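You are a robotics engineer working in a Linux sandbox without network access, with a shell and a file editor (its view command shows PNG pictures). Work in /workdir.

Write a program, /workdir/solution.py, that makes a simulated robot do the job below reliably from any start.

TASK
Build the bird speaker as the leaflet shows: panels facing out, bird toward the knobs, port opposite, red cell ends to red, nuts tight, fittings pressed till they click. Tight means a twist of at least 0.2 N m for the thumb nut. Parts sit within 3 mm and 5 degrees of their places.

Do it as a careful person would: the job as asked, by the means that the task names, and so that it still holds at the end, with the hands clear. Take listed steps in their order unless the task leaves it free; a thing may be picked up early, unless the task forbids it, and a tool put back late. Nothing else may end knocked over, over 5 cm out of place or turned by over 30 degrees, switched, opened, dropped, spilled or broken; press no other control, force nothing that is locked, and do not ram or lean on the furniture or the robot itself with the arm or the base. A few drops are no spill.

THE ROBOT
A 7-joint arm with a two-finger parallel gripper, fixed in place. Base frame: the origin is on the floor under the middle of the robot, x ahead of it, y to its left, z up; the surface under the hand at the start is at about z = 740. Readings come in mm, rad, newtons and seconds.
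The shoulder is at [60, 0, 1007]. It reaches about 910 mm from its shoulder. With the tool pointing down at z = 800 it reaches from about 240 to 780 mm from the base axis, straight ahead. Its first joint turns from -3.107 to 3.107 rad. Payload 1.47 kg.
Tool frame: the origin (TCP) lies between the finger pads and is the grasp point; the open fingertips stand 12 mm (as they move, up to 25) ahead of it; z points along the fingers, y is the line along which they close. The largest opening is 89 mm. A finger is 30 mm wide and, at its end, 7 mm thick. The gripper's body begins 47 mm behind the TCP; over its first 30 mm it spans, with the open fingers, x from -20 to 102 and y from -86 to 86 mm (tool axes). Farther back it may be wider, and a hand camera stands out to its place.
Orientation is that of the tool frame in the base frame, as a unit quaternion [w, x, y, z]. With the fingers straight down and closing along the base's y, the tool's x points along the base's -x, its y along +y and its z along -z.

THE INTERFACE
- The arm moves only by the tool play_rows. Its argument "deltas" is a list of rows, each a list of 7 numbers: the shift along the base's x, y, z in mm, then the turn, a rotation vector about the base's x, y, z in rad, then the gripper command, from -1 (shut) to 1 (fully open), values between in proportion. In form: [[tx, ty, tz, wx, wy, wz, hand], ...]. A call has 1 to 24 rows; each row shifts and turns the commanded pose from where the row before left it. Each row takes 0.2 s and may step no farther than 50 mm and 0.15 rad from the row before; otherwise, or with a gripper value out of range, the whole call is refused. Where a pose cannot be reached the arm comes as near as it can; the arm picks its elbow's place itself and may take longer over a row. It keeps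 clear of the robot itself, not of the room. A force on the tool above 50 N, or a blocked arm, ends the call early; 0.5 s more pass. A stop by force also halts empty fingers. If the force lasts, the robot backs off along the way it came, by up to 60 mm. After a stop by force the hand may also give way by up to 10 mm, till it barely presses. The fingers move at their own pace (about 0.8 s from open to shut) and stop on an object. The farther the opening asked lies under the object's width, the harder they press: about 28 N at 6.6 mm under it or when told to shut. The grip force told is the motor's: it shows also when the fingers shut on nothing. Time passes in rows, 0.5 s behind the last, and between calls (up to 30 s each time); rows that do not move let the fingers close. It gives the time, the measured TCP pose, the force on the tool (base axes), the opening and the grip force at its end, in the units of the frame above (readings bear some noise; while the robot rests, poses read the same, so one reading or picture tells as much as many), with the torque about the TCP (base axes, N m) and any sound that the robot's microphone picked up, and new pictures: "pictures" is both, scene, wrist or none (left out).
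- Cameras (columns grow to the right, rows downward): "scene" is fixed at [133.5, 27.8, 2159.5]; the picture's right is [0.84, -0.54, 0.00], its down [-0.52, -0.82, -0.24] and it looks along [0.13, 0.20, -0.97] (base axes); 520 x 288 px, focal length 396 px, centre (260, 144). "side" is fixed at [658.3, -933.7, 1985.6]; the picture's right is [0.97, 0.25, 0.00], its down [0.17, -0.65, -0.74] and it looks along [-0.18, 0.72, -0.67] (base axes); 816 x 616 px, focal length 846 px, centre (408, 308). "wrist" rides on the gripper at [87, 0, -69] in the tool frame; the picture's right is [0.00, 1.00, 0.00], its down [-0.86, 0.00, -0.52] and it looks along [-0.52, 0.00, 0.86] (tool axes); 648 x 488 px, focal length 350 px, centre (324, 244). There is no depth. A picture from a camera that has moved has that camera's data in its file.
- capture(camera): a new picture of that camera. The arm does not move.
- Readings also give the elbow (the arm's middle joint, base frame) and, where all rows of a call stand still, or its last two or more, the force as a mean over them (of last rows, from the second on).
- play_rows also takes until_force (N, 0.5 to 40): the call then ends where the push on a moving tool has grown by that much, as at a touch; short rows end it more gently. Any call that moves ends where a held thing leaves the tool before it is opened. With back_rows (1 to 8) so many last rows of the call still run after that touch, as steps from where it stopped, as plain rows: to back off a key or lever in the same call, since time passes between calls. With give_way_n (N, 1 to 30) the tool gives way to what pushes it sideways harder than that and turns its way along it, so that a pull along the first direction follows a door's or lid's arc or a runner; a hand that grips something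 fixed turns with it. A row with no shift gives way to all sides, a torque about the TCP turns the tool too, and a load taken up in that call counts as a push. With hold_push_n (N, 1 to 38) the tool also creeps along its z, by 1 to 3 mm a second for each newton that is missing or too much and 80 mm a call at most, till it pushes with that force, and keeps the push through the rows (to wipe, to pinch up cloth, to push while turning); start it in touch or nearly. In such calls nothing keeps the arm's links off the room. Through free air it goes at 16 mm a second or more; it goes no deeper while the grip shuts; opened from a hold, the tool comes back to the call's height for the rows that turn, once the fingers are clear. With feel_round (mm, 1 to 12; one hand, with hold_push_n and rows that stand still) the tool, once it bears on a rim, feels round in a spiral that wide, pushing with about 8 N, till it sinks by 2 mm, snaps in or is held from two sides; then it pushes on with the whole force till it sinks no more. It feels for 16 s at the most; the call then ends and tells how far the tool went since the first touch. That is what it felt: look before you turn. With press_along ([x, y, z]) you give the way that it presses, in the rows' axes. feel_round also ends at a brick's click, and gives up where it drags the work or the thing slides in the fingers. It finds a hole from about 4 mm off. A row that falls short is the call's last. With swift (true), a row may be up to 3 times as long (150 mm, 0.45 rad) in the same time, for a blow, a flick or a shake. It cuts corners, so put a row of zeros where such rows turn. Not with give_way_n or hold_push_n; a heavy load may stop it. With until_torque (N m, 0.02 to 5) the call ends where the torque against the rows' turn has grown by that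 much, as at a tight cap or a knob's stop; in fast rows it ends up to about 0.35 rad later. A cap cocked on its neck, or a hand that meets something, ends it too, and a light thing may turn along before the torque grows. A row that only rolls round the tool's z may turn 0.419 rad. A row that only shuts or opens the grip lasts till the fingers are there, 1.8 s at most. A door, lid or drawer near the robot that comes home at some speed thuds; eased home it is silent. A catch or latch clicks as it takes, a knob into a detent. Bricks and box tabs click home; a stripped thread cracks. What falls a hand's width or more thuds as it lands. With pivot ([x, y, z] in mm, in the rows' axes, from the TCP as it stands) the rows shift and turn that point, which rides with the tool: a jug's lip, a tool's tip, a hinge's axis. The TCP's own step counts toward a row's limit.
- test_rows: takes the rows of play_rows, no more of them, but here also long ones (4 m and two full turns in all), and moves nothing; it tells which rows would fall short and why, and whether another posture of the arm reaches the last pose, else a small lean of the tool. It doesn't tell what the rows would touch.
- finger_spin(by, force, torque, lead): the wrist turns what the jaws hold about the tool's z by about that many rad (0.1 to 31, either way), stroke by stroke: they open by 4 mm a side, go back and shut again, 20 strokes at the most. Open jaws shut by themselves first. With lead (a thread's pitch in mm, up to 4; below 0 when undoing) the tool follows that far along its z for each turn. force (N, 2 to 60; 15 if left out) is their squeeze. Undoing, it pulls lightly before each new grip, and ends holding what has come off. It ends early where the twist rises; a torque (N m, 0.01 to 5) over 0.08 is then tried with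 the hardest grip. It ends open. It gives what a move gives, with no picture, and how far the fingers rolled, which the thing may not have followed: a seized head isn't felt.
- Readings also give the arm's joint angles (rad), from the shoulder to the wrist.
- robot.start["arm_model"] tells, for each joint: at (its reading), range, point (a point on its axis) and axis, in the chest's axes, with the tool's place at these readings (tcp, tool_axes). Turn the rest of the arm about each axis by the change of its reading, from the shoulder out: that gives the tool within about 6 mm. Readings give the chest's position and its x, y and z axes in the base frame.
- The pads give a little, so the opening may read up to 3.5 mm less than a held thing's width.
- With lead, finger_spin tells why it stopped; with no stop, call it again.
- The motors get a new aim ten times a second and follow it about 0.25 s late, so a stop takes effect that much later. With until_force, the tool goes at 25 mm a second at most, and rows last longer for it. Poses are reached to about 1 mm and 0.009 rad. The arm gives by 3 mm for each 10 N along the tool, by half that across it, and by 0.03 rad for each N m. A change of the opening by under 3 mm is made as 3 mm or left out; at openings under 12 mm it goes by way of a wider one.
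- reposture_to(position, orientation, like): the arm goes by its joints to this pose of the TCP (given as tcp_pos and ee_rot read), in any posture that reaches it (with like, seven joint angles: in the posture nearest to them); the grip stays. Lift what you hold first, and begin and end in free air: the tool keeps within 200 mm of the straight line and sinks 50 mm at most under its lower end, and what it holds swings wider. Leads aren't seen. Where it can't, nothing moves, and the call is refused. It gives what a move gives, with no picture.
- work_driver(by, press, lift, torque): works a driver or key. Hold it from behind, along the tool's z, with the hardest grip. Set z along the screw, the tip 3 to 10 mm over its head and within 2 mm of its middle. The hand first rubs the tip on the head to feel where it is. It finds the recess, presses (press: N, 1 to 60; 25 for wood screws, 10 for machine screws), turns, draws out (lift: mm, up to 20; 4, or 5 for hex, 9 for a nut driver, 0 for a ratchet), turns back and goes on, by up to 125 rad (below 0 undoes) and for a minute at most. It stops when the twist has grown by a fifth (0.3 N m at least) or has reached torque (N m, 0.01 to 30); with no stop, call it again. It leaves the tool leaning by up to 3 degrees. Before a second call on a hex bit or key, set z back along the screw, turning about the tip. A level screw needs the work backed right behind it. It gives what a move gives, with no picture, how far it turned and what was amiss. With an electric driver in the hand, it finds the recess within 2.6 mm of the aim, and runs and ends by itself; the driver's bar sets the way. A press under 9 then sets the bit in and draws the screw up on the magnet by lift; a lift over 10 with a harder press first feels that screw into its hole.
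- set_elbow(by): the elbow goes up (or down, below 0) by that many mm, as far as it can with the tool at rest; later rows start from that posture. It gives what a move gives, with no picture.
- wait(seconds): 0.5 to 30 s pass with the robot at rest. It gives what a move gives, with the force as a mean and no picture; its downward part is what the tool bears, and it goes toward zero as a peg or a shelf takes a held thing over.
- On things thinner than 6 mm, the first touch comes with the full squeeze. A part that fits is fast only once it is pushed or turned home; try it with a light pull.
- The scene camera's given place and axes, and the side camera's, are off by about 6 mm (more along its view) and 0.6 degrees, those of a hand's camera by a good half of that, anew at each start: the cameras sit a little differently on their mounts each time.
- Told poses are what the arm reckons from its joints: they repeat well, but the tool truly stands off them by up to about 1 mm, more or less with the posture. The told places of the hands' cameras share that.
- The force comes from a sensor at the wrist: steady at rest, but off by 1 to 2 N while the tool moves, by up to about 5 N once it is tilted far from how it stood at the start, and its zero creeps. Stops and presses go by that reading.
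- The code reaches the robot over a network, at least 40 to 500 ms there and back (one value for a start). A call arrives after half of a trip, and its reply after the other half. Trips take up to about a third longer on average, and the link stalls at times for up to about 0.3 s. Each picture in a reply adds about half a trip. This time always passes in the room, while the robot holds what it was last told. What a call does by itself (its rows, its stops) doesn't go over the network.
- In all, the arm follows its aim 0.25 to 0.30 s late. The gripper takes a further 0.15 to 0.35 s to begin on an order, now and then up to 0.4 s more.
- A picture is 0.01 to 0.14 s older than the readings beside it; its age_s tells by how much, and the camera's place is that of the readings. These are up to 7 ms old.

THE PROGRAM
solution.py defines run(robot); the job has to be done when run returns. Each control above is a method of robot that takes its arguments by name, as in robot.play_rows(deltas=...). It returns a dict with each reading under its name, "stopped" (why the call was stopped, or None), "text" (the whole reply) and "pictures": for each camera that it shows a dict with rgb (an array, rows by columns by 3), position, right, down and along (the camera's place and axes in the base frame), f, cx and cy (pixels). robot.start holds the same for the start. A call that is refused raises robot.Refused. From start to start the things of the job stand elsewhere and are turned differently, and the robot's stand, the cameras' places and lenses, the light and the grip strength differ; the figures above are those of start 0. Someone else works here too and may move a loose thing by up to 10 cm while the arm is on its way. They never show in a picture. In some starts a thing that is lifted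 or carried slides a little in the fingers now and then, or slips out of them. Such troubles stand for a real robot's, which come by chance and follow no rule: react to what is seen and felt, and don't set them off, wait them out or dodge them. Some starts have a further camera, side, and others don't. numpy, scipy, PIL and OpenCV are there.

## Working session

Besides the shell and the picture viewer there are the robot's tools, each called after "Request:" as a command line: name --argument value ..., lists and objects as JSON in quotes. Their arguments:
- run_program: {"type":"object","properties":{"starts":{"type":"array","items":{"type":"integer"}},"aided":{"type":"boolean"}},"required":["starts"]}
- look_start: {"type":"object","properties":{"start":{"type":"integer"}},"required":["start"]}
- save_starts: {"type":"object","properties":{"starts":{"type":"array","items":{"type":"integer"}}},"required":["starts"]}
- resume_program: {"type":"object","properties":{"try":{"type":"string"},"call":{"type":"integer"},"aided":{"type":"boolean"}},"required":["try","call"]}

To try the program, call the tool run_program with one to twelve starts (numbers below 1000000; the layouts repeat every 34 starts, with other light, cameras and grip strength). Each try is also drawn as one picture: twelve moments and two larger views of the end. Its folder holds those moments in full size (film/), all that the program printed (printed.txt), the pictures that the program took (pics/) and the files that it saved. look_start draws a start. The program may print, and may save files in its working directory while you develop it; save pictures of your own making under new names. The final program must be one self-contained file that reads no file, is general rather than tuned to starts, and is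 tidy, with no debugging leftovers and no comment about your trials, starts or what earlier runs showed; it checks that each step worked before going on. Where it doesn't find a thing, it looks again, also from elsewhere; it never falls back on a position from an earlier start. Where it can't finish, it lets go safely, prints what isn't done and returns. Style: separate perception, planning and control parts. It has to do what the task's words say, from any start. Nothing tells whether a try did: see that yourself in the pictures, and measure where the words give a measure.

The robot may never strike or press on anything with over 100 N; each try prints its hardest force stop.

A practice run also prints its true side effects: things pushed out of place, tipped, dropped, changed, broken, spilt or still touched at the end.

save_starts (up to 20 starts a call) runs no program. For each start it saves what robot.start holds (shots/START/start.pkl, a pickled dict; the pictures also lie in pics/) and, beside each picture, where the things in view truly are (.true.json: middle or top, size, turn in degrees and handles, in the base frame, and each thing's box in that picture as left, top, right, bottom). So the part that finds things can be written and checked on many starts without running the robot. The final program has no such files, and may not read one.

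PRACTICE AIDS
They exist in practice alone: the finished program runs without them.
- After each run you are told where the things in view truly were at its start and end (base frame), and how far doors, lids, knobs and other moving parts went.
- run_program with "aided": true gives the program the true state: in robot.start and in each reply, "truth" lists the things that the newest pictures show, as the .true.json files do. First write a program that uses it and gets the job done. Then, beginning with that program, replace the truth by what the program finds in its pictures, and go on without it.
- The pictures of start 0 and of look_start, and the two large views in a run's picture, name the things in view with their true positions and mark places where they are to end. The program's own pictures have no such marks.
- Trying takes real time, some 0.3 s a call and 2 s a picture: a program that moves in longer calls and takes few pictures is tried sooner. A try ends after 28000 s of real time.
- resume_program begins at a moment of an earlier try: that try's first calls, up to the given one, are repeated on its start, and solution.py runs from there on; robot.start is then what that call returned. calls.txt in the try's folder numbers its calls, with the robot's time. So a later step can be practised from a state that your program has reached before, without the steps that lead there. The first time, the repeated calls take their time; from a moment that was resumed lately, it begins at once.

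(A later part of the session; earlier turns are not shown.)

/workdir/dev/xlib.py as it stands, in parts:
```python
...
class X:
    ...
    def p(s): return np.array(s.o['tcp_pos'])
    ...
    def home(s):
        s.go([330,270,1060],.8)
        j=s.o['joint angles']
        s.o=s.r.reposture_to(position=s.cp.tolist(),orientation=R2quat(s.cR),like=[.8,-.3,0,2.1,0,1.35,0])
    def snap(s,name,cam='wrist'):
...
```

```bash
cd /workdir; cat > dev/rect.py <<'E'
import pickle,numpy as np,cv2
from scipy.spatial.transform import Rotation as Rot
def Rz(a): return Rot.from_rotvec([0,0,a]).as_matrix()
def load(run): return pickle.load(open(f'runs/{run}/log.pkl','rb'))
def truth(L):
    T={}
    for e in L:
        for t in e['truth'] or []: T[(t['name'],tuple(t['centre']))]=t
    return list(T.values())
def proj(pic,P):
    R=np.array([pic['right'],pic['down'],pic['along']]); q=(P-pic['position'])@R.T
    return np.stack([pic['cx']+pic['f']*q[...,0]/q[...,2],pic['cy']+pic['f']*q[...,1]/q[...,2]],-1)
def ortho(pic,o,yaw,z,xr,yr,s=4,grid=10,projf=None):
    xs=np.arange(xr[0],xr[1],1/s); ys=np.arange(yr[1],yr[0],-1/s)
    X,Y=np.meshgrid(xs,ys); P=np.stack([X,Y,0*X],-1)@Rz(yaw).T+[o[0],o[1],z]
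    uv=(projf(P) if projf else proj(pic,P)-.5).astype(np.float32)
    im=cv2.remap(pic['rgb'],uv[...,0],uv[...,1],cv2.INTER_CUBIC)
    for g in range(int(np.ceil(xr[0]/grid))*grid,xr[1],grid):
        u=int((g-xr[0])*s); im[::6,u]=(0,255,255); cv2.putText(im,str(g),(u-8,10),0,.33,(255,255,255))
    for g in range(int(np.ceil(yr[0]/grid))*grid,yr[1],grid):
        v=min(int((yr[1]-g)*s),len(im)-1); im[v,::6]=(0,255,255); cv2.putText(im,str(g),(0,v),0,.33,(255,255,255))
    return im
def save(ims,fn,cols=2):
    h=max(i.shape[0] for i in ims);w=max(i.shape[1] for i in ims)
    W=np.zeros((h*((len(ims)+cols-1)//cols),w*cols,3),np.uint8)
    for k,i in enumerate(ims): W[k//cols*h:k//cols*h+i.shape[0],k%cols*w:k%cols*w+i.shape[1]]=i
    cv2.imwrite(fn,W[...,::-1])
E
cat > /tmp/a.py <<'E'
import sys; sys.path.insert(0,'dev')
from rect import *
L=load('004_start11'); T=truth(L); pl=[t for t in T if t['name']=='speaker plinth'][0]
V=[e for e in L if e['name']=='plinth']
save([ortho(V[i]['pic'],pl['centre'],np.radians(pl['yaw']),759,(-90,90),(-110,110),5) for i in (8,10)],'v/m1.png')
M=[ (e['R'].T@(e['pic']['position']-e['p']), np.array([e['pic'][k] for k in('right','down','along')])@e['R']) for r in ('004_start0','004_start11','004_start15') for e in load(r)]
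for a in (0,1,2):
  m=M[a*50:a*50+50]
  print(np.mean([x[0] for x in m],0),np.std([x[0] for x in m],0),np.mean([x[1] for x in m],0).round(4).tolist())
E
python3 /tmp/a.py
```

```text
[ 86.91514675   0.25993957 -69.70916452] [0.64286549 0.52562511 0.29003588] [[-0.0005, 1.0, -0.0003], [-0.8558, -0.0006, -0.5173], [-0.5173, -0.0, 0.8558]]
[ 86.46451015   0.10217333 -69.64512059] [0.5803957  0.57697362 0.35477466] [[-0.0011, 1.0, 0.0002], [-0.8561, -0.0009, -0.5169], [-0.5169, -0.0007, 0.8561]]
[ 86.81085088  -0.22443422 -69.7969567 ] [0.74076346 0.77335278 0.23922341] [[0.002, 1.0, 0.0003], [-0.8558, 0.0018, -0.5173], [-0.5173, 0.0008, 0.8558]]
```

View /workdir/v/m1.png

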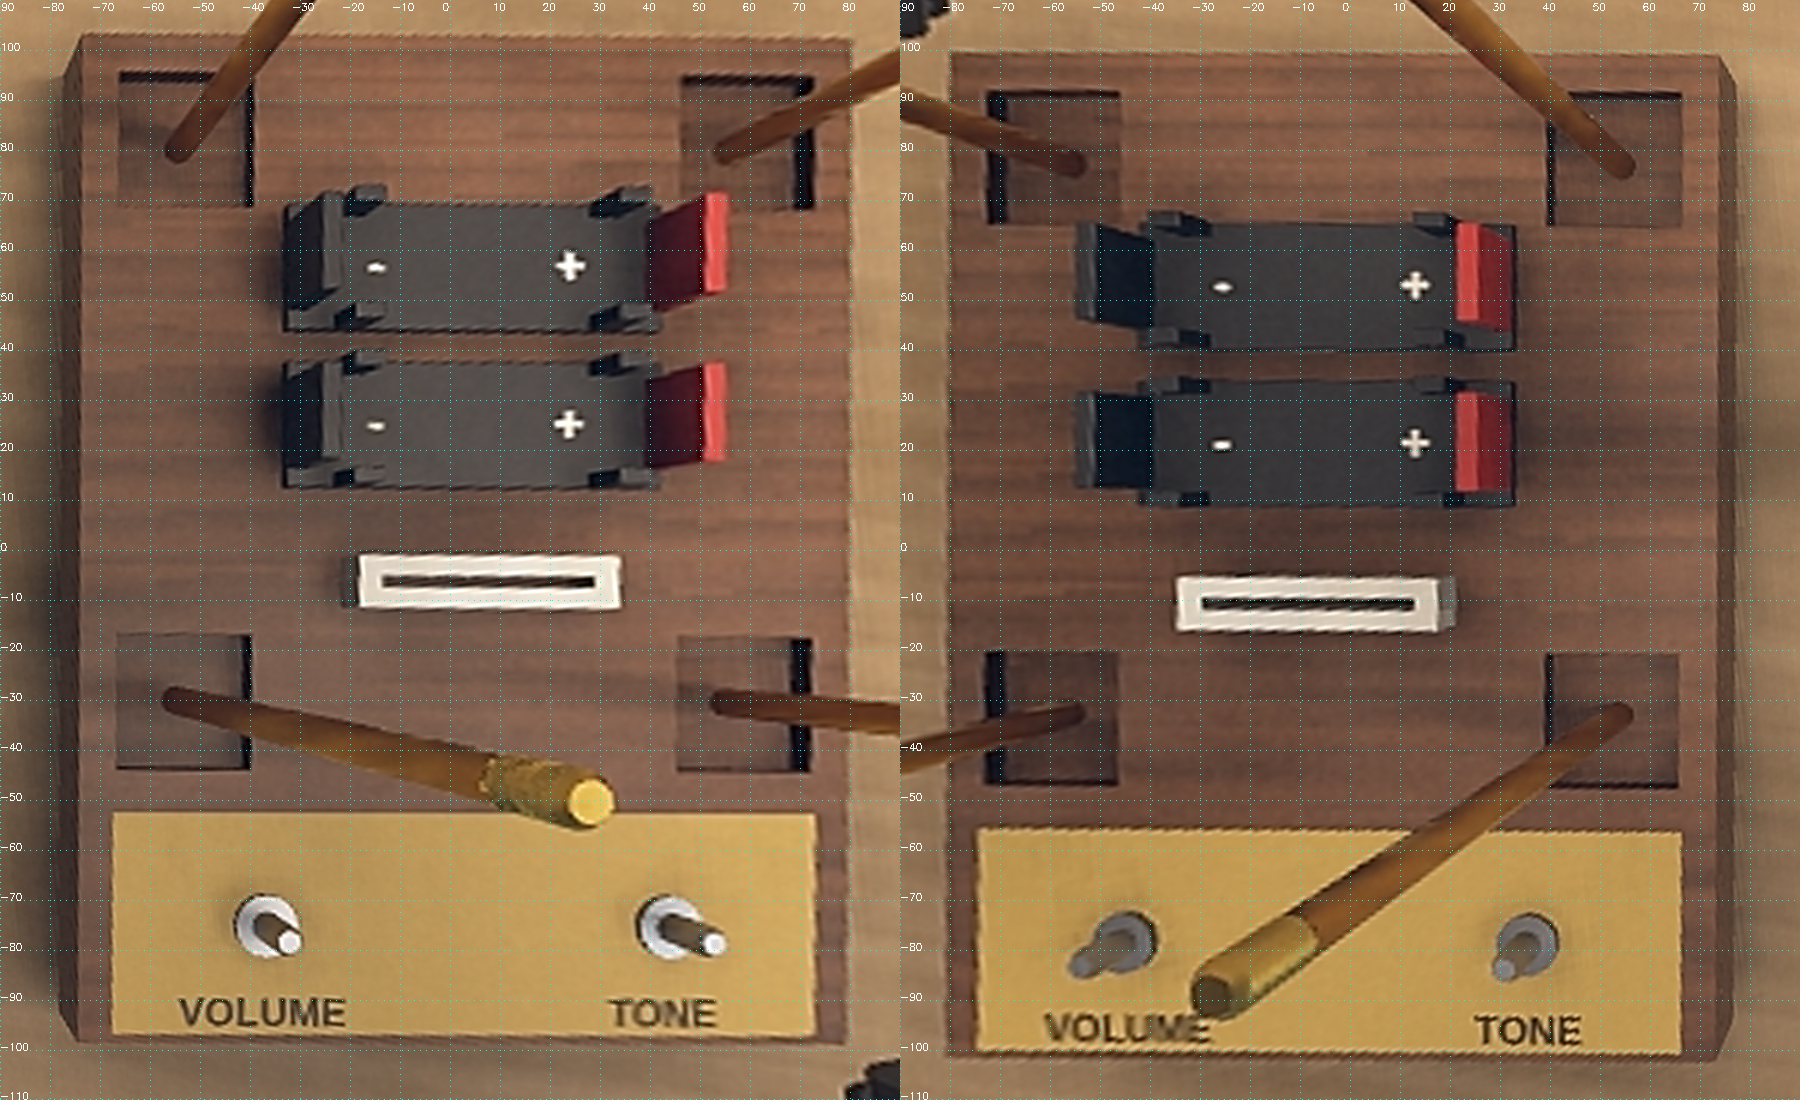

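```bash
cd /workdir; mkdir -p src; cat > src/a_geometry.py <<'E'
import itertools
import re
from dataclasses import dataclass, field

import cv2
import numpy as np
from scipy.spatial.transform import Rotation

# =============================================================================
# Geometry: poses are 4 x 4 matrices, lengths are mm and angles are rad
# =============================================================================

X, Y, Z = np.eye(3)


def pose(at=(0, 0, 0), turn=(0, 0, 0)):
    matrix = np.eye(4)
    matrix[:3, :3] = cv2.Rodrigues(np.array(turn, float))[0]
    matrix[:3, 3] = at
    return matrix


def flat(x, y, z, yaw=0.0):
    return pose((x, y, z), (0, 0, yaw))


def shifted(frame, by):
    return pose(by) @ frame


def inverse(frame):
    return np.linalg.inv(frame)


def carry(frame, points):
    return np.asarray(points, float) @ frame[:3, :3].T + frame[:3, 3]


def turn_of(frame):
    return Rotation.from_matrix(frame[:3, :3]).as_rotvec()


def twist_of(frame):
    return np.r_[frame[:3, 3], turn_of(frame)]


def yaw_of(frame):
    return np.arctan2(frame[1, 0], frame[0, 0])


def wrap(angle):
    return (angle + np.pi) % (2 * np.pi) - np.pi


def norm(vectors):
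    return np.linalg.norm(vectors, axis=-1)


def unit(vectors):
    return vectors / np.maximum(norm(vectors), 1e-9)[..., None]


def distance(a, b):
    return norm(a[:3, 3] - b[:3, 3])


def angle_between(a, b):
    return norm(turn_of(inverse(a) @ b))


class Shape:
    """A rigid thing: the edges that show in pictures, and convex solids that hide and block."""

    def __init__(self, spacing=2.5):
        self.spacing = spacing
        self.points = np.zeros((0, 3))
        self.tangents = np.zeros((0, 3))
        self.tubes = []
        self.solids = []
        self.skin = np.zeros((0, 3))

    def _along(self, a, b):
        count = max(2, round(norm(b - a) / self.spacing + 0.013))
        margin = min(0.3, 1.0 / norm(b - a))
        points = a + np.linspace(margin, 1 - margin, count)[:, None] * (b - a)
        return points, np.tile(unit(b - a), (count, 1))

    def _add_edge(self, points, tangents):
        self.points = np.vstack([self.points, points])
        self.tangents = np.vstack([self.tangents, tangents])

    def line(self, a, b):
        self._add_edge(*self._along(np.array(a, float), np.array(b, float)))
        return self

    def outline(self, corners, z):
        for a, b in zip(corners, np.roll(corners, -1, axis=0)):
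            self.line((*a, z), (*b, z))
        return self

    def rectangle(self, x, y, z):
        return self.outline([(x[0], y[0]), (x[1], y[0]), (x[1], y[1]), (x[0], y[1])], z)

    def ring(self, centre, radius, frame=np.eye(4)):
        count = max(12, round(2 * np.pi * radius / self.spacing))
        angle = np.arange(count) * 2 * np.pi / count
        spokes = np.c_[np.cos(angle), np.sin(angle), np.zeros(count)]
        self._add_edge(carry(frame, centre + radius * spokes), np.cross(Z, spokes) @ frame[:3, :3].T)
        return self

    def _add_solid(self, normals, offsets, skin, frame):
        normals = normals @ frame[:3, :3].T
        self.solids.append(np.c_[normals, offsets + normals @ frame[:3, 3]])
        self.skin = np.vstack([self.skin, carry(frame, skin)])

    def block(self, x, y, z, frame=np.eye(4)):
        """A box that hides and blocks, but adds no edges."""
        ticks = [np.linspace(*span, 2 + int((span[1] - span[0]) / 9)) for span in (x, y, z)]
        grid = np.stack(np.meshgrid(*ticks), -1).reshape(-1, 3)
        low, high = np.array([x, y, z], float).T
        skin = grid[((grid == low) | (grid == high)).any(axis=1)]
        self._add_solid(np.vstack([np.eye(3), -np.eye(3)]), np.r_[high, -low], skin, frame)
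        return self

    def box(self, x, y, z, foot=False):
        self.block(x, y, z).rectangle(x, y, z[1])
        if foot:
            self.rectangle(x, y, z[0])
        for corner in itertools.product(x, y):
            self.line((*corner, z[0]), (*corner, z[1]))
        return self

    def cylinder(self, centre, radius, z, frame=np.eye(4), rims=(1,), sides=True):
        """A cylinder along the frame's z; rims names the ends whose edges show."""
        angle = np.arange(16) * np.pi / 8
        spokes = np.c_[np.cos(angle), np.sin(angle), np.zeros(16)]
        middle = np.r_[centre, 0.0]
        levels = np.linspace(*z, 2 + int((z[1] - z[0]) / 6))
        skin = np.vstack([middle + radius * spokes[::1 if radius > 8 else 4] + h * Z for h in levels])
        offsets = np.r_[spokes @ middle + 0.98 * radius, z[1], -z[0]]
        self._add_solid(np.vstack([spokes, Z, -Z]), offsets, skin, frame)
        for end in rims:
            self.ring(middle + z[end] * Z, radius, frame)
        if sides:
            self.tubes.append((*carry(frame, [middle + z[0] * Z, middle + z[1] * Z]), radius))
        return self

    def edges_from(self, eye):
        """Edge points and their directions, with the outlines of cylinders as seen from the eye."""
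        points, tangents = [self.points], [self.tangents]
        for a, b, radius in self.tubes:
            axis = unit(b - a)
            toward = eye - a - axis * ((eye - a) @ axis)
            cosine = min(radius / max(norm(toward), 1e-6), 1.0)
            for side in (-1, 1):
                spoke = cosine * unit(toward) + side * np.sqrt(1 - cosine ** 2) * np.cross(axis, unit(toward))
                on_line, along = self._along(a + radius * spoke, b + radius * spoke)
                points.append(on_line)
                tangents.append(along)
        return np.vstack(points), np.vstack(tangents)

    def _planes(self):
        planes = np.vstack(self.solids)
        return planes[:, :3], planes[:, 3], np.cumsum([0] + [len(s) for s in self.solids[:-1]])

    def hides(self, eye, points, margin):
        """Which of the points lie behind the solids, grown by the margin, as seen from the eye."""
        normals, offsets, starts = self._planes()
        room = offsets + margin - normals @ eye
        rate = (points - eye) @ normals.T
        crossing = room / np.where(np.abs(rate) < 1e-9, 1e-9, rate)
        enters = np.maximum.reduceat(np.where(rate < -1e-9, crossing, 0.0), starts, axis=1)
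        leaves = np.minimum.reduceat(np.where(rate < -1e-9, 1.0, crossing), starts, axis=1)
        return (enters < np.minimum(leaves, 1.0)).any(axis=1)

    def gap_to(self, points):
        """A lower bound of each point's distance from the solids; below 0 inside."""
        normals, offsets, starts = self._planes()
        return np.maximum.reduceat(points @ normals.T - offsets, starts, axis=1).min(axis=1)
E
cat > src/c_fit.py <<'E'

# =============================================================================
# Perception: fitting shapes to pictures
# =============================================================================


class View:
    """One picture of the hand's camera. The mount is the correction to the camera's told pose."""

    def __init__(self, picture, tool, opening, mount):
        self.rgb = picture["rgb"]
        self.smooth = cv2.GaussianBlur(self.rgb.astype(np.float32), (0, 0), 0.7)
        self.focal = picture["f"]
        self.centre = np.array([picture["cx"], picture["cy"]]) - 0.5
        self.told = np.eye(4)
        self.told[:3] = np.column_stack([picture[key] for key in ("right", "down", "along", "position")])
        self.tool = tool
        self.opening = opening
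        self.mount = mount

    @property
    def camera(self):
        return self.told @ self.mount

    @property
    def eye(self):
        return self.camera[:3, 3]

    def project(self, points):
        local = carry(inverse(self.camera), points)
        return self.centre + self.focal * local[..., :2] / np.maximum(local[..., 2:], 1.0)

    def locate(self, pixels, height):
        """Where the rays through these pixels meet a level plane."""
        rays = np.c_[(np.atleast_2d(pixels) - self.centre) / self.focal, np.ones(len(np.atleast_2d(pixels)))]
        rays = rays @ self.camera[:3, :3].T
        return self.eye + rays * ((height - self.eye[2]) / np.minimum(rays[:, 2], -1e-3))[:, None]

    def sample(self, image, pixels):
        pixels = pixels.astype(np.float32)
        return cv2.remap(image, pixels[..., 0], pixels[..., 1], cv2.INTER_LINEAR, borderMode=cv2.BORDER_REPLICATE)

    def sees(self, points, others=(), border=5):
        """Which points lie in the picture, hidden neither by the fingers nor by the other things."""
        size = self.rgb.shape[1::-1]
        pixels = self.project(points)
        seen = (pixels > border).all(axis=1) & (pixels < np.subtract(size, border + 1)).all(axis=1)
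        for shape, frame, margin in [(finger_shape(round(self.opening)), self.tool, 0.8),
                                     *((*other, 0.8) for other in others)]:
            back = inverse(frame)
            seen[seen] = ~shape.hides(carry(back, self.eye), carry(back, points[seen]), margin)
        return seen


def visible_edges(view, shape, frame, others):
    """The shape's edge points and directions that the view shows, in the shape's own frame."""
    eye = carry(inverse(frame), view.eye)
    points, tangents = shape.edges_from(eye)
    keep = ~shape.hides(eye, points, -0.15) & (norm(np.cross(unit(points - eye), tangents)) > 0.25)
    keep[keep] = view.sees(carry(frame, points[keep]), others)
    return points[keep], tangents[keep]


def edge_normals(view, frame, points, tangents):
    pixels = view.project(carry(frame, points))
    along = unit(view.project(carry(frame, points + 0.1 * tangents)) - pixels)
    return pixels, along, along[:, ::-1] * (1, -1)


def match_edges(view, frame, points, tangents, reach):
    """Looks across each edge for a step in colour. Gives its offset in pixels and its strength, 0 to 1."""
    pixels, along, across = edge_normals(view, frame, points, tangents)
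    span = np.ceil(2.2 * reach) + 1.5
    offsets = np.arange(-span, span + 0.1, 0.5)
    lines = pixels[:, None] + offsets[None, :, None] * across[:, None]
    colour = sum(view.sample(view.smooth, lines + k * along[:, None]) for k in (-1.5, 0, 1.5)) / 3
    step = norm(colour[:, 2:] - colour[:, :-2]) / np.sqrt(colour[:, 1:-1].mean(axis=2) + 20)
    left, middle, right = step[:, :-2], step[:, 1:-1], step[:, 2:]
    strength = np.where((middle > left) & (middle >= right), middle ** 2 / (middle ** 2 + 0.6 ** 2), 0)
    offset = offsets[2:-2] + 0.25 * (right - left) / np.maximum(2 * middle - left - right, 1e-6)
    offset = np.where(strength > 0, offset, 0)
    best = np.argmax(strength * np.sqrt(middle) * np.exp(-0.5 * (offset / reach) ** 2), axis=1)
    rows = np.arange(len(points))
    return offset[rows, best], strength[rows, best], across


def edge_jacobians(view, frame, points, across):
    """How edges shift in the picture with a twist of the shape, and with a twist of the camera."""
    to_camera = inverse(view.camera) @ frame
    local = carry(to_camera, points)
    slope = np.c_[across, -(across * local[:, :2]).sum(axis=1) / local[:, 2]] * (view.focal / local[:, 2:])
    in_shape = slope @ to_camera[:3, :3]
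    return np.c_[in_shape, np.cross(points, in_shape)], -np.c_[slope, np.cross(local, slope)]


@dataclass
class Fit:
    frame: np.ndarray
    support: float      # the share of the visible edges that the pictures confirm
    count: int          # how many edge points were visible


def fit_shape(views, shape, guess, spread, others=(), reach=3.0, mount_spread=None):
    """Moves the shape till its edges lie on those in the views.

    spread tells how far the guess may be off, as a twist in the shape's frame. With
    mount_spread the camera's mount, which the views share, is corrected along with it.
    """
    frame, mount = guess.copy(), views[0].mount
    prior = 1 / np.square(np.r_[spread, [1e-6] * 6 if mount_spread is None else mount_spread])
    support, count = 0.0, 0
    for turn, scale in enumerate(np.r_[np.geomspace(max(reach, 0.8), 0.8, 8), 0.8, 0.8]):
        if turn % 4 == 0:
            edges = [visible_edges(view, shape, frame, others) for view in views]
        count = sum(len(points) for points, _ in edges)
        if count < 8:
            return Fit(guess, 0.0, count)
        rows, offsets, strengths = [], [], []
        for view, (points, tangents) in zip(views, edges):
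            if len(points):
                offset, strength, across = match_edges(view, frame, points, tangents, scale)
                rows.append(np.hstack(edge_jacobians(view, frame, points, across)))
                offsets.append(offset)
                strengths.append(strength)
        rows, offsets, strengths = np.vstack(rows), np.concatenate(offsets), np.concatenate(strengths)
        moved = np.r_[twist_of(inverse(guess) @ frame), twist_of(mount) * (mount_spread is not None)]
        change = np.zeros(12)
        for _ in range(3):
            weights = 0.5 * strengths / (1 + ((offsets - rows @ change) / (0.8 * scale)) ** 2) ** 2
            change = np.linalg.solve(rows.T @ (rows * weights[:, None]) + np.diag(prior),
                                     rows.T @ (weights * offsets) - prior * moved)
        frame = frame @ pose(change[:3], change[3:6])
        if mount_spread is not None:
            mount[:] = mount @ pose(change[6:9], change[9:])
        support = float(np.mean(strengths * np.exp(-0.5 * (offsets / 0.9) ** 2)))
    return Fit(frame, support, count)
E
cat > dev/core.py <<'E'
import sys,pickle,functools
exec(open('/workdir/src/a_geometry.py').read())
exec(open('/workdir/src/c_fit.py').read())
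def tip_z(w): return 12+13*np.sqrt(max(0,1-(w/92)**2))
@functools.cache
def finger_shape(w):
    s=Shape(); t=tip_z(w)
    for k in (-1,1):
        s.block((-16,16),sorted((k*(w/2-1),k*(w/2+9))),(t-45,t+1))
        s.block((-18,18),sorted((k*(w/2-1),k*(w/2+22))),(t-70,t-17))
        s.block((-18,18),sorted((k*(w/2),k*(w/2+50))),(t-80,t-38))
    return s
NOM=np.eye(4); NOM[:3]=np.c_[[0,1,0],[-.8558,0,-.5173],[-.5173,0,.8558],[86.8,0,-69.7]]
def load(run): return pickle.load(open(f'/workdir/runs/{run}/log.pkl','rb'))
def truth(L):
    T={}
    for e in L:
        for t in e['truth'] or []: T[(t['name'],tuple(t['centre']))]=t
    return list(T.values())
def views(L,name,mount):
    out=[]
    for e in L:
        if e['name']==name:
            v=View(e['pic'],None,e['w'],mount); v.tool=v.told@inverse(NOM); out.append(v)
    return out
def overlay(view,items,s=3,others=(),crop=True,pad=25):
    im=cv2.resize(view.rgb,None,fx=s,fy=s,interpolation=cv2.INTER_CUBIC); A=[]
    for shape,frame in items:
        P,T=visible_edges(view,shape,frame,[o for o in list(items)+list(others) if o[1] is not frame])
        if not len(P): continue
        uv=(view.project(carry(frame,P))+.5)*s-.5; A.append(uv)
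        for u,v in uv: im[int(round(v)):int(round(v))+2,int(round(u)):int(round(u))+2]=(0,255,0)
    if crop and A:
        A=np.vstack(A); lo=np.maximum(A.min(0)-pad,0).astype(int); hi=(A.max(0)+pad).astype(int); im=im[lo[1]:hi[1],lo[0]:hi[0]]
    return im
def save(ims,fn,W=1900):
    x=y=h=0; pos=[]
    for i in ims:
        if x+i.shape[1]>W and x: x=0;y+=h;h=0
        pos.append((x,y)); x+=i.shape[1]+4; h=max(h,i.shape[0]+4)
    C=np.zeros((y+h,max(p[0]+i.shape[1] for p,i in zip(pos,ims)),3),np.uint8)
    for (x,y),i in zip(pos,ims): C[y:y+i.shape[0],x:x+i.shape[1]]=i
    cv2.imwrite(fn,C[...,::-1])
def fit_dims(build,dims,sets,spread,mounts=False,iters=12,reach=3,fixed=(),others=None):
    """sets: list of [views, frame]; solves dims + per-set pose (+ per-set mount)"""
    names=[n for n in dims if n not in fixed]; d0=dict(dims); dims=dict(dims); n=len(names); N=n+12*len(sets); f0=[s[1].copy() for s in sets]
    for sc in np.r_[np.geomspace(reach,.8,iters-3),.8,.8,.8]:
        sh=build(**dims); sh2=[build(**{**dims,k:dims[k]+1e-4}) for k in names]
        H=np.zeros((N,N)); g=np.zeros(N); res=[]
        for si,S in enumerate(sets):
            for v in S[0]:
                fr=S[1]; eye=carry(inverse(fr),v.eye); P,T=sh.edges_from(eye)
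                keep=~sh.hides(eye,P,-.15)&(norm(np.cross(unit(P-eye),T))>.25); keep[keep]=v.sees(carry(fr,P[keep]),S[2] if len(S)>2 else ())
                if keep.sum()<4: continue
                off,st,ac=match_edges(v,fr,P[keep],T[keep],sc); Jp,Jc=edge_jacobians(v,fr,P[keep],ac)
                J=np.zeros((keep.sum(),N))
                for k,s2 in enumerate(sh2):
                    P2=s2.edges_from(eye)[0]
                    if len(P2)==len(P): J[:,k]=((P2-P)[keep]*Jp[:,:3]).sum(1)/1e-4
                J[:,n+12*si:n+12*si+12]=np.c_[Jp,Jc]
                w=st/(1+(off/(.8*sc))**2)**2; H+=J.T@(J*w[:,None]); g+=J.T@(w*off); res.append(np.c_[off,w,st])
        pr=np.r_[[1/1.5**2]*n,np.tile(1/np.square(np.r_[spread,[5,5,5,.02,.02,.02] if mounts else [1e-6]*6]),len(sets))]
        mv=np.r_[[dims[k]-d0[k] for k in names],np.concatenate([np.r_[twist_of(inverse(f)@S[1]),twist_of(S[0][0].mount)*mounts] for f,S in zip(f0,sets)])]
        dx=np.linalg.solve(H+np.diag(pr),g-pr*mv)
        for k,nm in enumerate(names): dims[nm]+=dx[k]
        for si,S in enumerate(sets):
            c=dx[n+12*si:n+12*si+12]; S[1]=S[1]@pose(c[:3],c[3:6])
            if mounts: S[0][0].mount[:]=S[0][0].mount@pose(c[6:9],c[9:])
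    r=np.vstack(res); print('rms',np.sqrt((r[:,0]**2*r[:,1]).sum()/r[:,1].sum()).round(3),'support',r[:,1].mean().round(2),{k:round(float(v),2) for k,v in dims.items()})
    return dims
E
cat > dev/m_plinth.py <<'E'
exec(open('/workdir/dev/core.py').read())
def base(hx,yb,yf,top,px,py0,py1,pz,rod,rr,rz):
    s=Shape(3); s.box((-hx,hx),(yf,yb),(0,top)); s.rectangle((-px,px),(py0,py1),pz)
    for a,b in itertools.product((-1,1),(-1,1)): s.cylinder((a*rod,b*rod),rr,(top,rz))
    return s
def full(hx,yb,yf,top,px,py0,py1,pz,rod,rr,rz,pk,sx,sy,sw,sz,ix,iw,c0,c1,bx,bw,bz,wx0,wx1,ww,wz,kx,ky,kr,kz,sr,sh,cx0,cx1,cy0,cy1,cz):
    s=base(hx,yb,yf,top,px,py0,py1,pz,rod,rr,rz)
    for a,b in itertools.product((-1,1),(-1,1)): s.rectangle((a*rod-pk,a*rod+pk),(b*rod-pk,b*rod+pk),top)
    s.box((-sx,sx),(sy-sw,sy+sw),(top,sz)); s.rectangle((-ix,ix),(sy-iw,sy+iw),sz)
    for c in (c0,c1):
        s.block((-bx,bx),(c-bw,c+bw),(top,bz)).rectangle((-bx,bx),(c-bw,c+bw),bz)
        s.box((wx0,wx1),(c-ww,c+ww),(bz,wz)); s.box((-wx1,-wx0),(c-ww,c+ww),(bz,wz))
        for a,b in itertools.product((-1,1),(-1,1)): s.box(sorted((a*cx0,a*cx1)),sorted((c+b*cy0,c+b*cy1)),(bz,cz))
    for a in (-1,1): s.cylinder((a*kx,ky),kr,(pz,kz),sides=False); s.cylinder((a*kx,ky),sr,(kz,sh))
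    return s
d=dict(hx=77,yb=77,yf=-124,top=18,px=70.5,py0=-122,py1=-77.5,pz=18.5,rod=56,rr=3,rz=139)
sets=[]
for run in ('004_start0','004_start11','004_start15'):
    L=load(run); pl=[t for t in truth(L) if t['name']=='speaker plinth'][0]
    m=np.eye(4); V=views(L,'plinth',m); fr=flat(*pl['centre'][:2],740,np.radians(pl['yaw']))@pose((0,23.5,0))
    f=fit_shape(V,base(**d),fr,[5,5,1e-3,1e-5,1e-5,.03],reach=10,mount_spread=[5,5,5,.02,.02,.02]); print(f.support,twist_of(m).round(4),twist_of(inverse(fr)@f.frame).round(3))
    sets.append([V,f.frame])
d=fit_dims(base,d,sets,[5,5,5,1e-5,1e-5,.03],True,fixed=('rz',))
d.update(pk=13.5,sx=25.5,sy=-32,sw=5.2,sz=27,ix=21,iw=1.2,c0=0,c1=31,bx=37.5,bw=12.5,bz=20,wx0=33.5,wx1=37,ww=9,wz=36,kx=40,ky=-100,kr=6,kz=21,sr=2.7,sh=33,cx0=23,cx1=29,cy0=9.5,cy1=12,cz=29)
d=fit_dims(full,d,sets,[5,5,5,1e-5,1e-5,.03],True,fixed=('rz',),reach=2.5)
for S in sets: print(twist_of(S[0][0].mount).round(4),twist_of(S[1]).round(3))
pickle.dump([(S[0][0].mount,S[1]) for S in sets],open('dev/mounts.pkl','wb'))
sh=full(**d)
save([overlay(sets[1][0][i],[(sh,sets[1][1])],3) for i in (8,12)],'v/m1.png',2400)
for S in sets:
  print(np.round([twist_of(inverse(S[1])@fit_shape([v],sh,S[1],[3,3,3,1e-5,1e-5,.03]).frame)[:3] for v in S[0]],1).T)
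E
time python3 dev/m_plinth.py
```

```text
0.5574154256709228 [ 3.2824e+00 -1.8818e+00  1.5138e+00 -8.1000e-03 -6.7000e-03  3.2000e-03] [-0.674 -0.145  0.    -0.    -0.     0.001]
0.6252476787411989 [-1.2488e+00 -6.0975e+00  2.0370e-01 -1.2800e-02 -6.0000e-04 -2.8000e-03] [-0.097  0.216  0.    -0.    -0.    -0.002]
0.579713445386403 [ 4.2880e-01 -5.7945e+00  8.2396e+00 -7.6000e-03 -1.3000e-03 -6.0000e-04] [-1.03   0.439  0.    -0.     0.    -0.008]
rms 0.286 support 0.54 {'hx': 77.26, 'yb': 77.18, 'yf': -122.87, 'top': 17.87, 'px': 70.53, 'py0': -122.82, 'py1': -78.3, 'pz': 18.05, 'rod': 56.32, 'rr': 2.71, 'rz': 139.0}
rms 0.291 support 0.54 {'hx': 77.07, 'yb': 77.07, 'yf': -122.56, 'top': 18.11, 'px': 70.33, 'py0': -122.47, 'py1': -78.05, 'pz': 18.45, 'rod': 56.12, 'rr': 2.69, 'rz': 139.0, 'pk': 13.54, 'sx': 25.21, 'sy': -32.07, 'sw': 5.23, 'sz': 26.03, 'ix': 20.4, 'iw': 1.02, 'c0': -0.98, 'c1': 30.07, 'bx': 37.43, 'bw': 12.97, 'bz': 19.78, 'wx0': 33.28, 'wx1': 36.98, 'ww': 8.84, 'wz': 35.9, 'kx': 40.08, 'ky': -100.25, 'kr': 5.91, 'kz': 20.12, 'sr': 2.72, 'sh': 31.8, 'cx0': 22.24, 'cx1': 27.88, 'cy0': 9.69, 'cy1': 12.45, 'cz': 29.86}
[ 3.2000e+00  2.7220e+00 -3.6752e+00 -7.0000e-04 -6.2000e-03  3.1000e-03] [344.751 364.228 745.35   -0.     -0.      2.846]
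[-1.2549e+00 -1.4851e+00 -6.0521e+00 -4.6000e-03 -6.0000e-04 -1.6000e-03] [ 3.52212e+02  4.86092e+02  7.46011e+02  0.00000e+00  0.00000e+00
 -6.49000e-01]
[-5.2670e-01 -2.0715e+00  2.4317e+00 -3.1000e-03  2.1000e-03 -1.0800e-02] [322.406 483.553 745.645  -0.      0.     -1.063]
[[ 0.3  0.2  0.3 -0.1 -0.3 -0.1 -0.  -0.   0.   0.1 -0.  -0.1 -0.7  0.6]
 [ 0.4 -0.1 -0.1 -0.2  0.  -0.1  0.1 -0.  -0.1  0.3  0.1  0.2  0.3 -0.1]
 [ 0.3  0.1 -0.   0.  -0.  -0.1  0.1 -0.1 -0.3 -0.3  0.1  0.5  0.8 -0.4]]
[[-0.1 -0.1  0.1 -0.   0.1 -0.   0.1  0.1 -0.3  0.1 -0.2 -0.1  0.5  0.2]
 [-0.1 -0.2  0.  -0.   0.  -0.1 -0.1  0.1  0.  -0.1  0.2  0.   0.1  0. ]
 [-0.1  0.1  0.2 -0.1  0.2 -0.  -0.1 -0.2  0.2 -0.1 -0.   0.2 -0.3 -0.1]]
[[ 0.4 -0.2  0.1  0.2 -0.  -0.1 -0.3  0.3  0.2  0.5  0.1 -0.1 -0.6 -0.3]
 [ 0.4  0.  -0.1 -0.6 -0.  -0.2 -0.  -0.4  0.3  0.4  0.1  0.2 -0.2  0.3]
 [-0.2  0.3  0.2 -0.3  0.  -0.3 -0.3 -0.2 -0.4  0.1  0.3  0.1 -0.3 -0.5]]
real	0m33.493s
user	1m0.068s
sys	0m1.507s
```

View /workdir/v/m1.png

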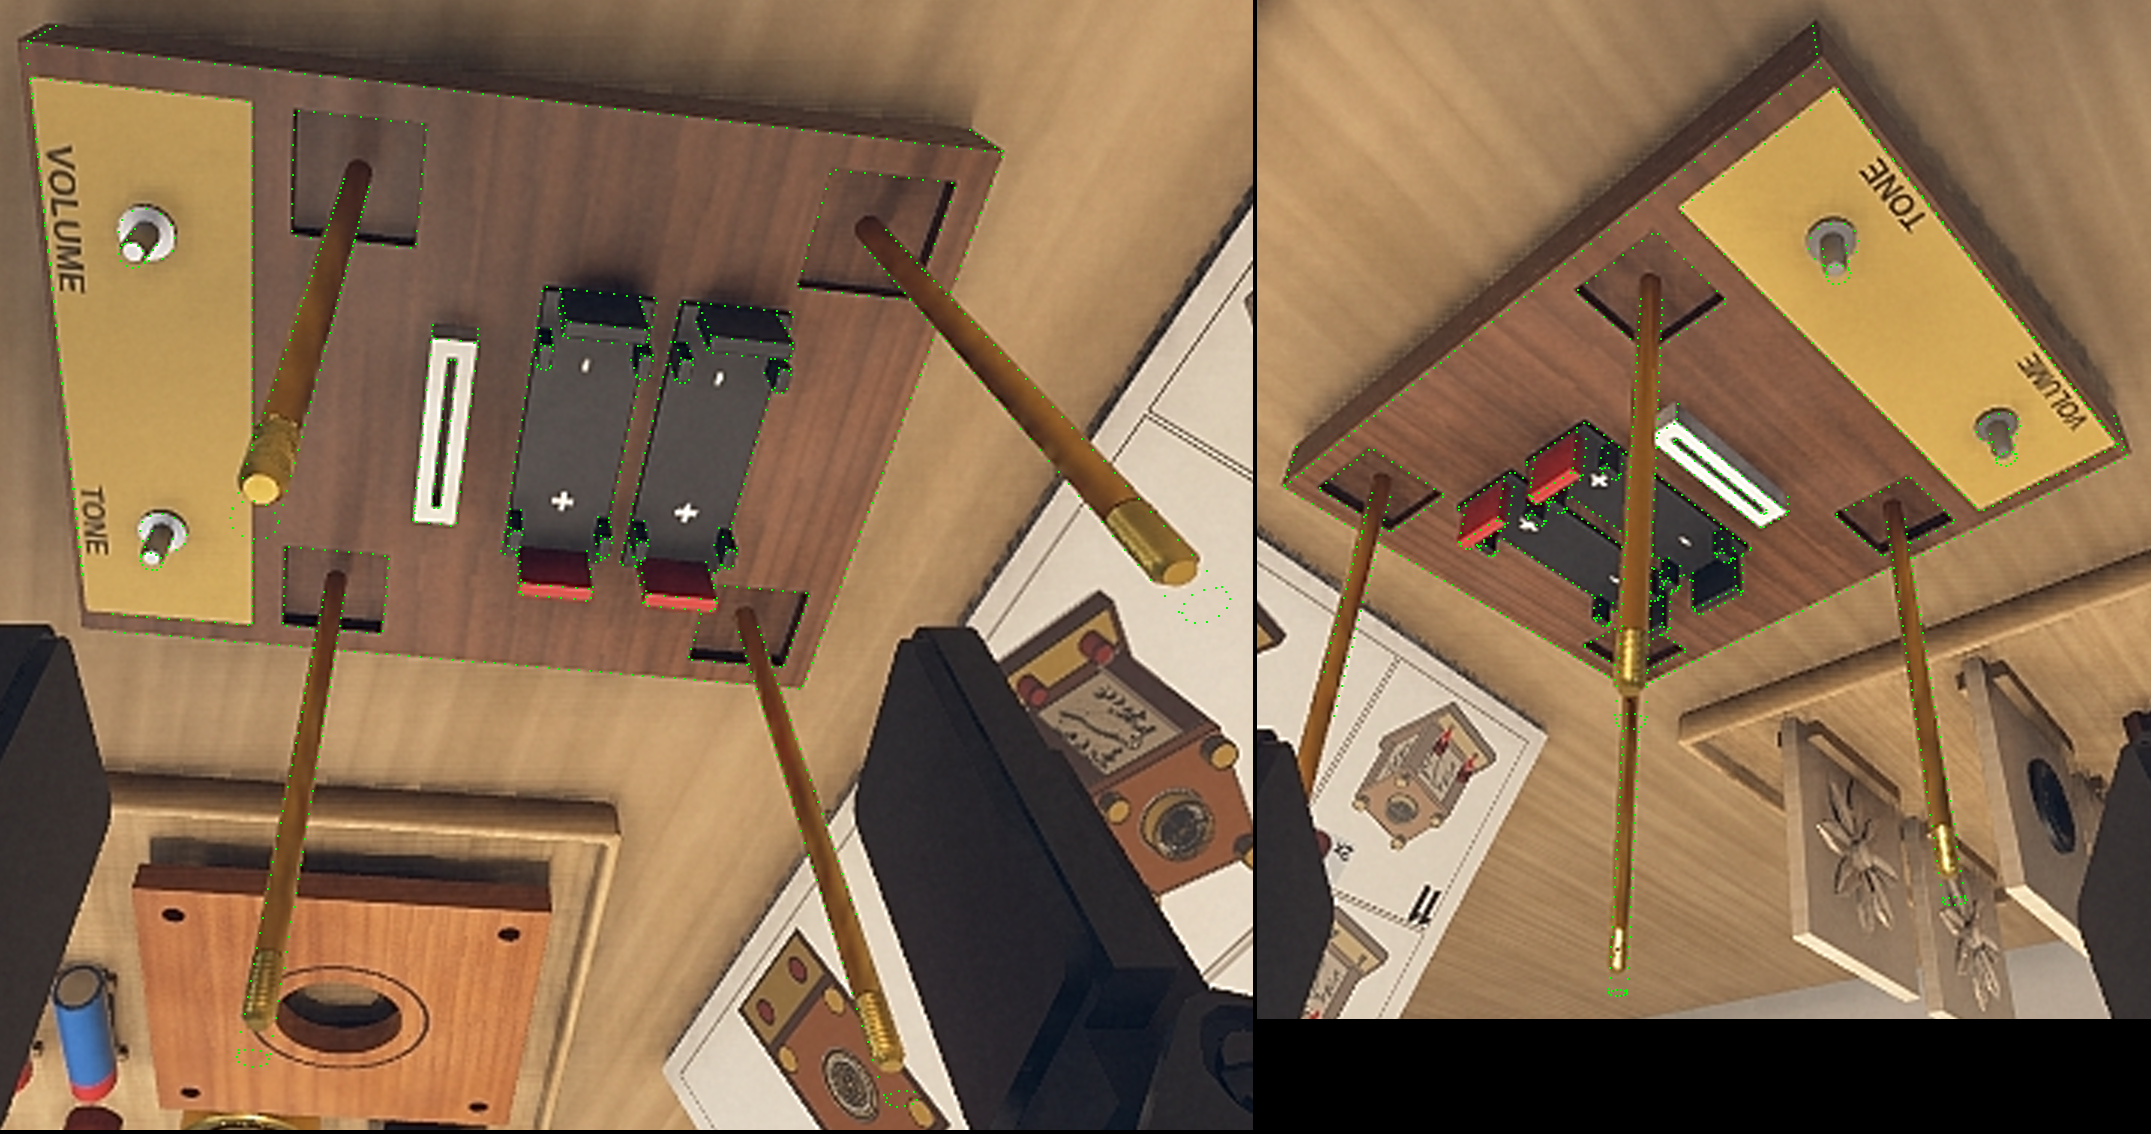

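```bash
cd /workdir; cat > dev/m_plinth2.py <<'E'
exec(open('/workdir/dev/core.py').read())
def full(hx,yb,yf,z0,top,px,py0,py1,pz,rod,rr,rz,tr,tz,pk,pd,sx,sy,sw,sz,ix,iw,c0,c1,bx,bw,bz,wx0,wx1,ww,wz,kx,ky,kr,kz,sr,sh,cx0,cx1,cy0,cy1,cz):
    s=Shape(3); s.block((-hx,hx),(yf,yb),(z0,pd)).rectangle((-hx,hx),(yf,yb),top).rectangle((-hx,hx),(yf,yb),z0); s.rectangle((-px,px),(py0,py1),pz)
    a,b=rod-pk,rod+pk
    for x,y in (((-hx,hx),(yf,-b)),((-hx,hx),(b,yb)),((-hx,hx),(-a,a)),((-a,a),(-b,b)),((-hx,-b),(-b,b)),((b,hx),(-b,b))): s.block(x,y,(z0,top))
    for a,b in itertools.product((-1,1),(-1,1)):
        s.cylinder((a*rod,b*rod),rr,(pd,tz),rims=(0,)); s.cylinder((a*rod,b*rod),tr,(tz,rz-1),rims=(0,)); s.ring((a*rod,b*rod,rz),2.2)
        s.rectangle((a*rod-pk,a*rod+pk),(b*rod-pk,b*rod+pk),top); s.rectangle((a*rod-pk,a*rod+pk),(b*rod-pk,b*rod+pk),pd)
    s.box((-sx,sx),(sy-sw,sy+sw),(top,sz)); s.rectangle((-ix,ix),(sy-iw,sy+iw),sz)
    for c in (c0,c1):
        s.block((-bx,bx),(c-bw,c+bw),(top,bz)).rectangle((-bx,bx),(c-bw,c+bw),bz)
        s.box((wx0,wx1),(c-ww,c+ww),(bz,wz)); s.box((-wx1,-wx0),(c-ww,c+ww),(bz,wz))
        for a,b in itertools.product((-1,1),(-1,1)): s.box(sorted((a*cx0,a*cx1)),sorted((c+b*cy0,c+b*cy1)),(bz,cz))
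    for a in (-1,1): s.cylinder((a*kx,ky),kr,(pz,kz),sides=False); s.cylinder((a*kx,ky),sr,(kz,sh))
    return s
d=dict(hx=77,yb=77,yf=-124,z0=2,top=24,px=70.3,py0=-122.4,py1=-78,pz=24.4,rod=56,rr=2.7,rz=139,tr=3,tz=127,pk=13.5,pd=20,sx=25.2,sy=-32,sw=5.2,sz=32,ix=20.4,iw=1.1,c0=-1,c1=30,bx=37.5,bw=13,bz=26,wx0=33.3,wx1=37,ww=9,wz=42,kx=40,ky=-100,kr=6,kz=26,sr=2.7,sh=38,cx0=22,cx1=28,cy0=9.7,cy1=12.5,cz=36)
sets=[]
for run,(m,fr) in zip(('004_start0','004_start11','004_start15'),pickle.load(open('dev/mounts.pkl','rb'))):
    fr[2,3]-=6; sets.append([views(load(run),'plinth',m),fr])
d=fit_dims(full,d,sets,[5,5,5,1e-5,1e-5,.03],True,fixed=('top',),reach=2.5,iters=10)
for S in sets: print(twist_of(S[0][0].mount).round(4),twist_of(S[1]).round(3))
pickle.dump([(S[0][0].mount,S[1]) for S in sets],open('dev/mounts2.pkl','wb'))
E
python3 dev/m_plinth2.py; cat > /tmp/a.py <<'E'
exec(open('/workdir/dev/core.py').read())
import rect
M=pickle.load(open('dev/mounts2.pkl','rb'))
L=load('004_start11'); T=truth(L); tb=[t for t in T if t['name']=='top board'][0]; V=views(L,'fit',M[1][0])
a=rect.ortho({'rgb':V[1].rgb},tb['centre'],np.radians(tb['yaw']),758,(-90,165),(-205,85),3.5,projf=V[1].project)
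pp=[t for t in T if t['name']=='port panel'][0]; V=views(L,'case',M[1][0])
b=rect.ortho({'rgb':V[4].rgb},pp['centre'],np.radians(pp['yaw']),846,(-70,60),(-130,10),7,projf=V[4].project)
save([a,b],'v/m1.png')
E
PYTHONPATH=dev python3 /tmp/a.py
```

```text
rms 0.295 support 0.54 {'hx': 77.0, 'yb': 77.02, 'yf': -122.51, 'z0': 6.2, 'top': 24.0, 'px': 70.29, 'py0': -122.42, 'py1': -78.02, 'pz': 24.34, 'rod': 56.09, 'rr': 2.67, 'rz': 139.28, 'tr': 2.98, 'tz': 127.63, 'pk': 13.56, 'pd': 19.31, 'sx': 25.2, 'sy': -32.06, 'sw': 5.23, 'sz': 31.92, 'ix': 20.39, 'iw': 1.02, 'c0': -0.99, 'c1': 30.03, 'bx': 37.4, 'bw': 12.99, 'bz': 25.58, 'wx0': 33.26, 'wx1': 36.96, 'ww': 8.83, 'wz': 41.8, 'kx': 40.06, 'ky': -100.19, 'kr': 5.94, 'kz': 25.84, 'sr': 2.68, 'sh': 37.58, 'cx0': 22.23, 'cx1': 27.86, 'cy0': 9.68, 'cy1': 12.44, 'cz': 35.76}
[ 3.1691e+00  2.9229e+00 -3.6333e+00 -1.0000e-04 -6.1000e-03  3.2000e-03] [344.744 364.233 739.534  -0.     -0.      2.846]
[-1.2662e+00 -1.4818e+00 -5.8537e+00 -4.5000e-03 -5.0000e-04 -1.5000e-03] [ 3.52215e+02  4.86091e+02  7.40049e+02  0.00000e+00 -0.00000e+00
 -6.49000e-01]
[-4.2310e-01 -1.9864e+00  2.5580e+00 -2.8000e-03  1.7000e-03 -1.0000e-02] [322.381 483.538 739.753  -0.      0.     -1.064]Traceback (most recent call last):
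  File "/tmp/a.py", line 1, in <module>
    exec(open('/workdir/dev/core.py').read())
    ~~~~^^^^^^^^^^^^^^^^^^^^^^^^^^^^^^^^^^^^^
  File "<string>", line 2, in <module>
  File "<string>", line 5, in <module>
ModuleNotFoundError: No module named 'cv2'
```

View /workdir/v/m1.png

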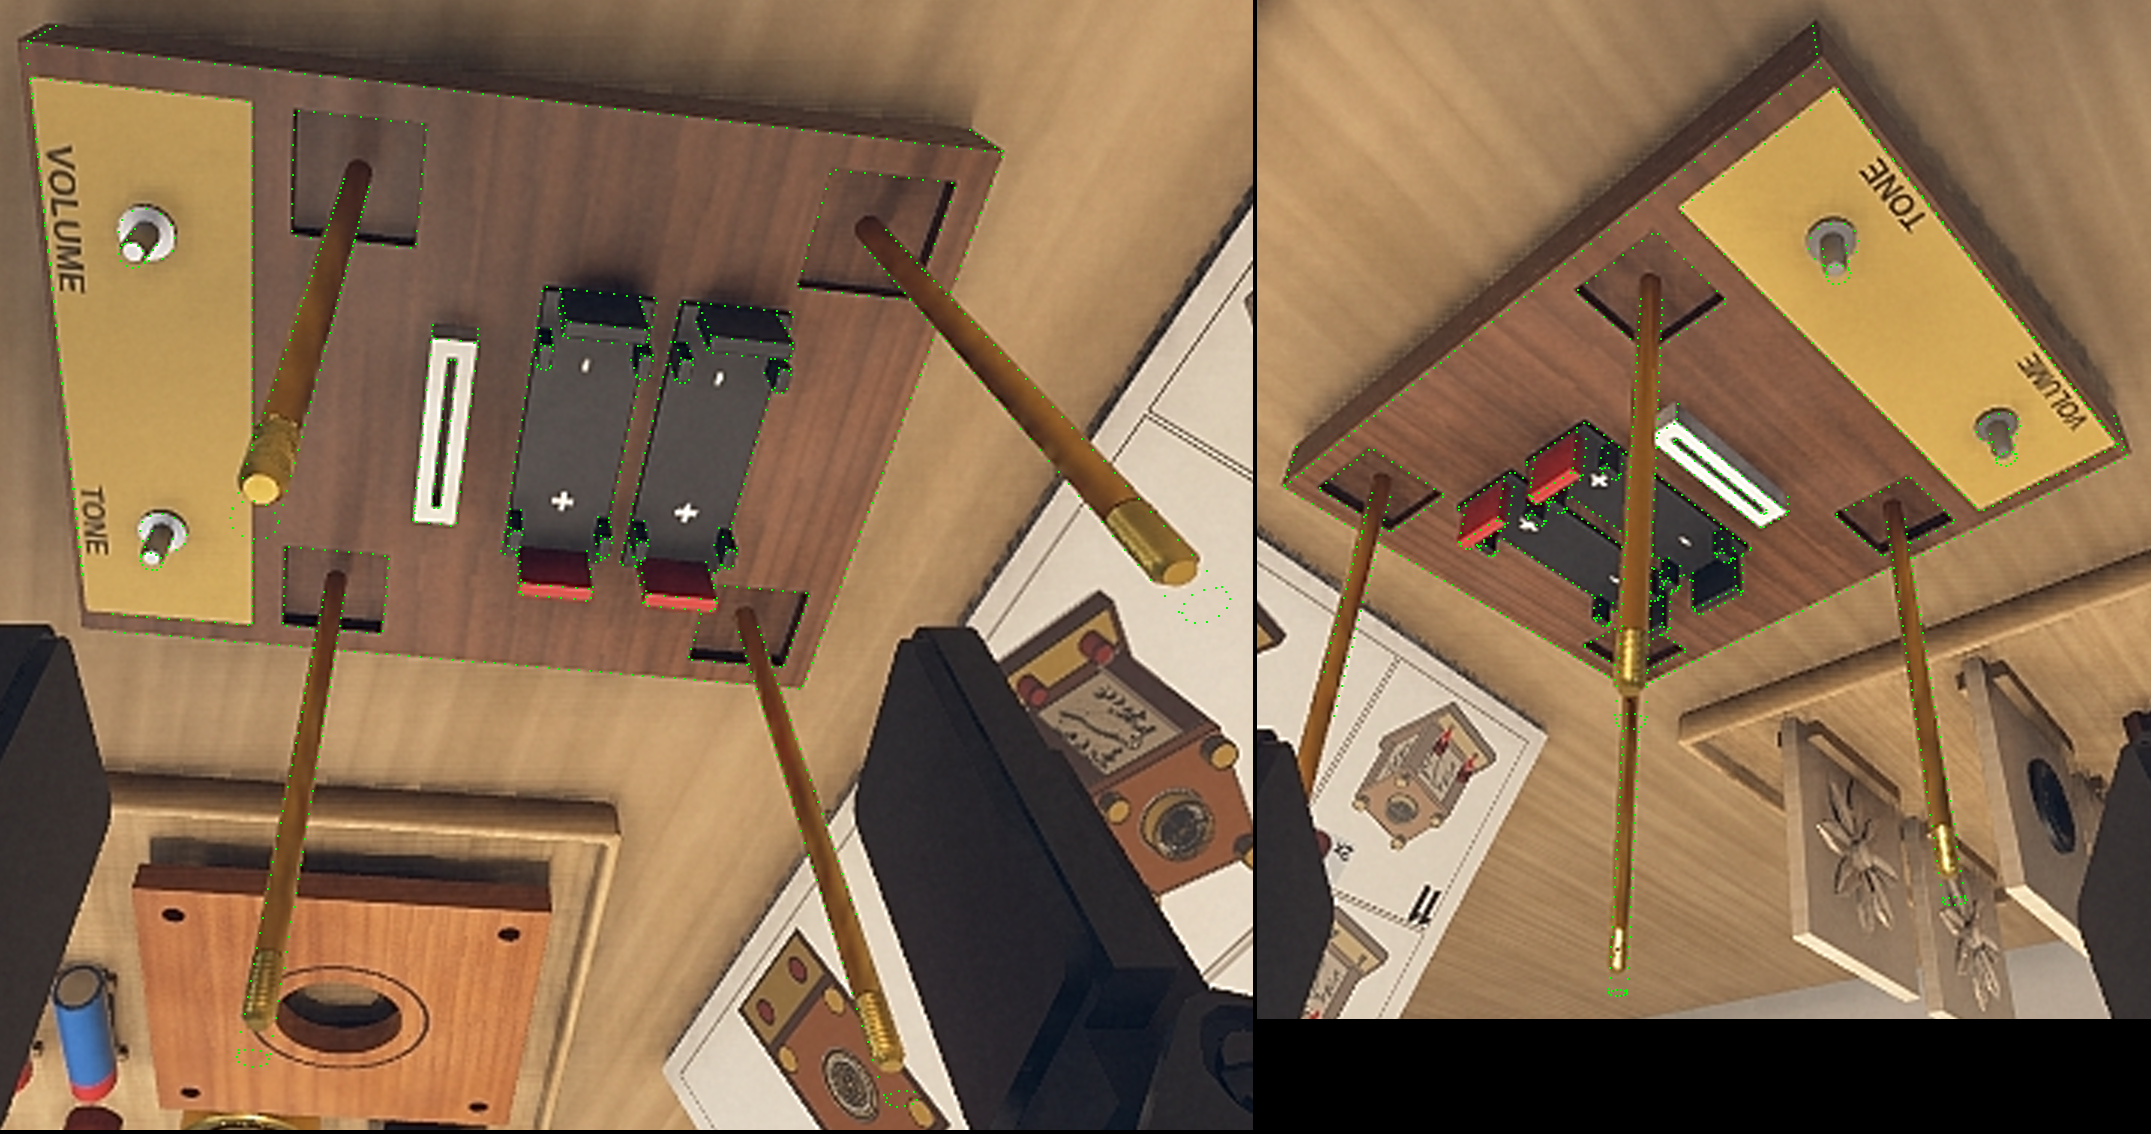

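```bash
cd /workdir; sed -i 's/^import rect/sys.path.insert(0,"dev"); import rect/' /tmp/a.py; python3 /tmp/a.py
```

```text
(no output)
```

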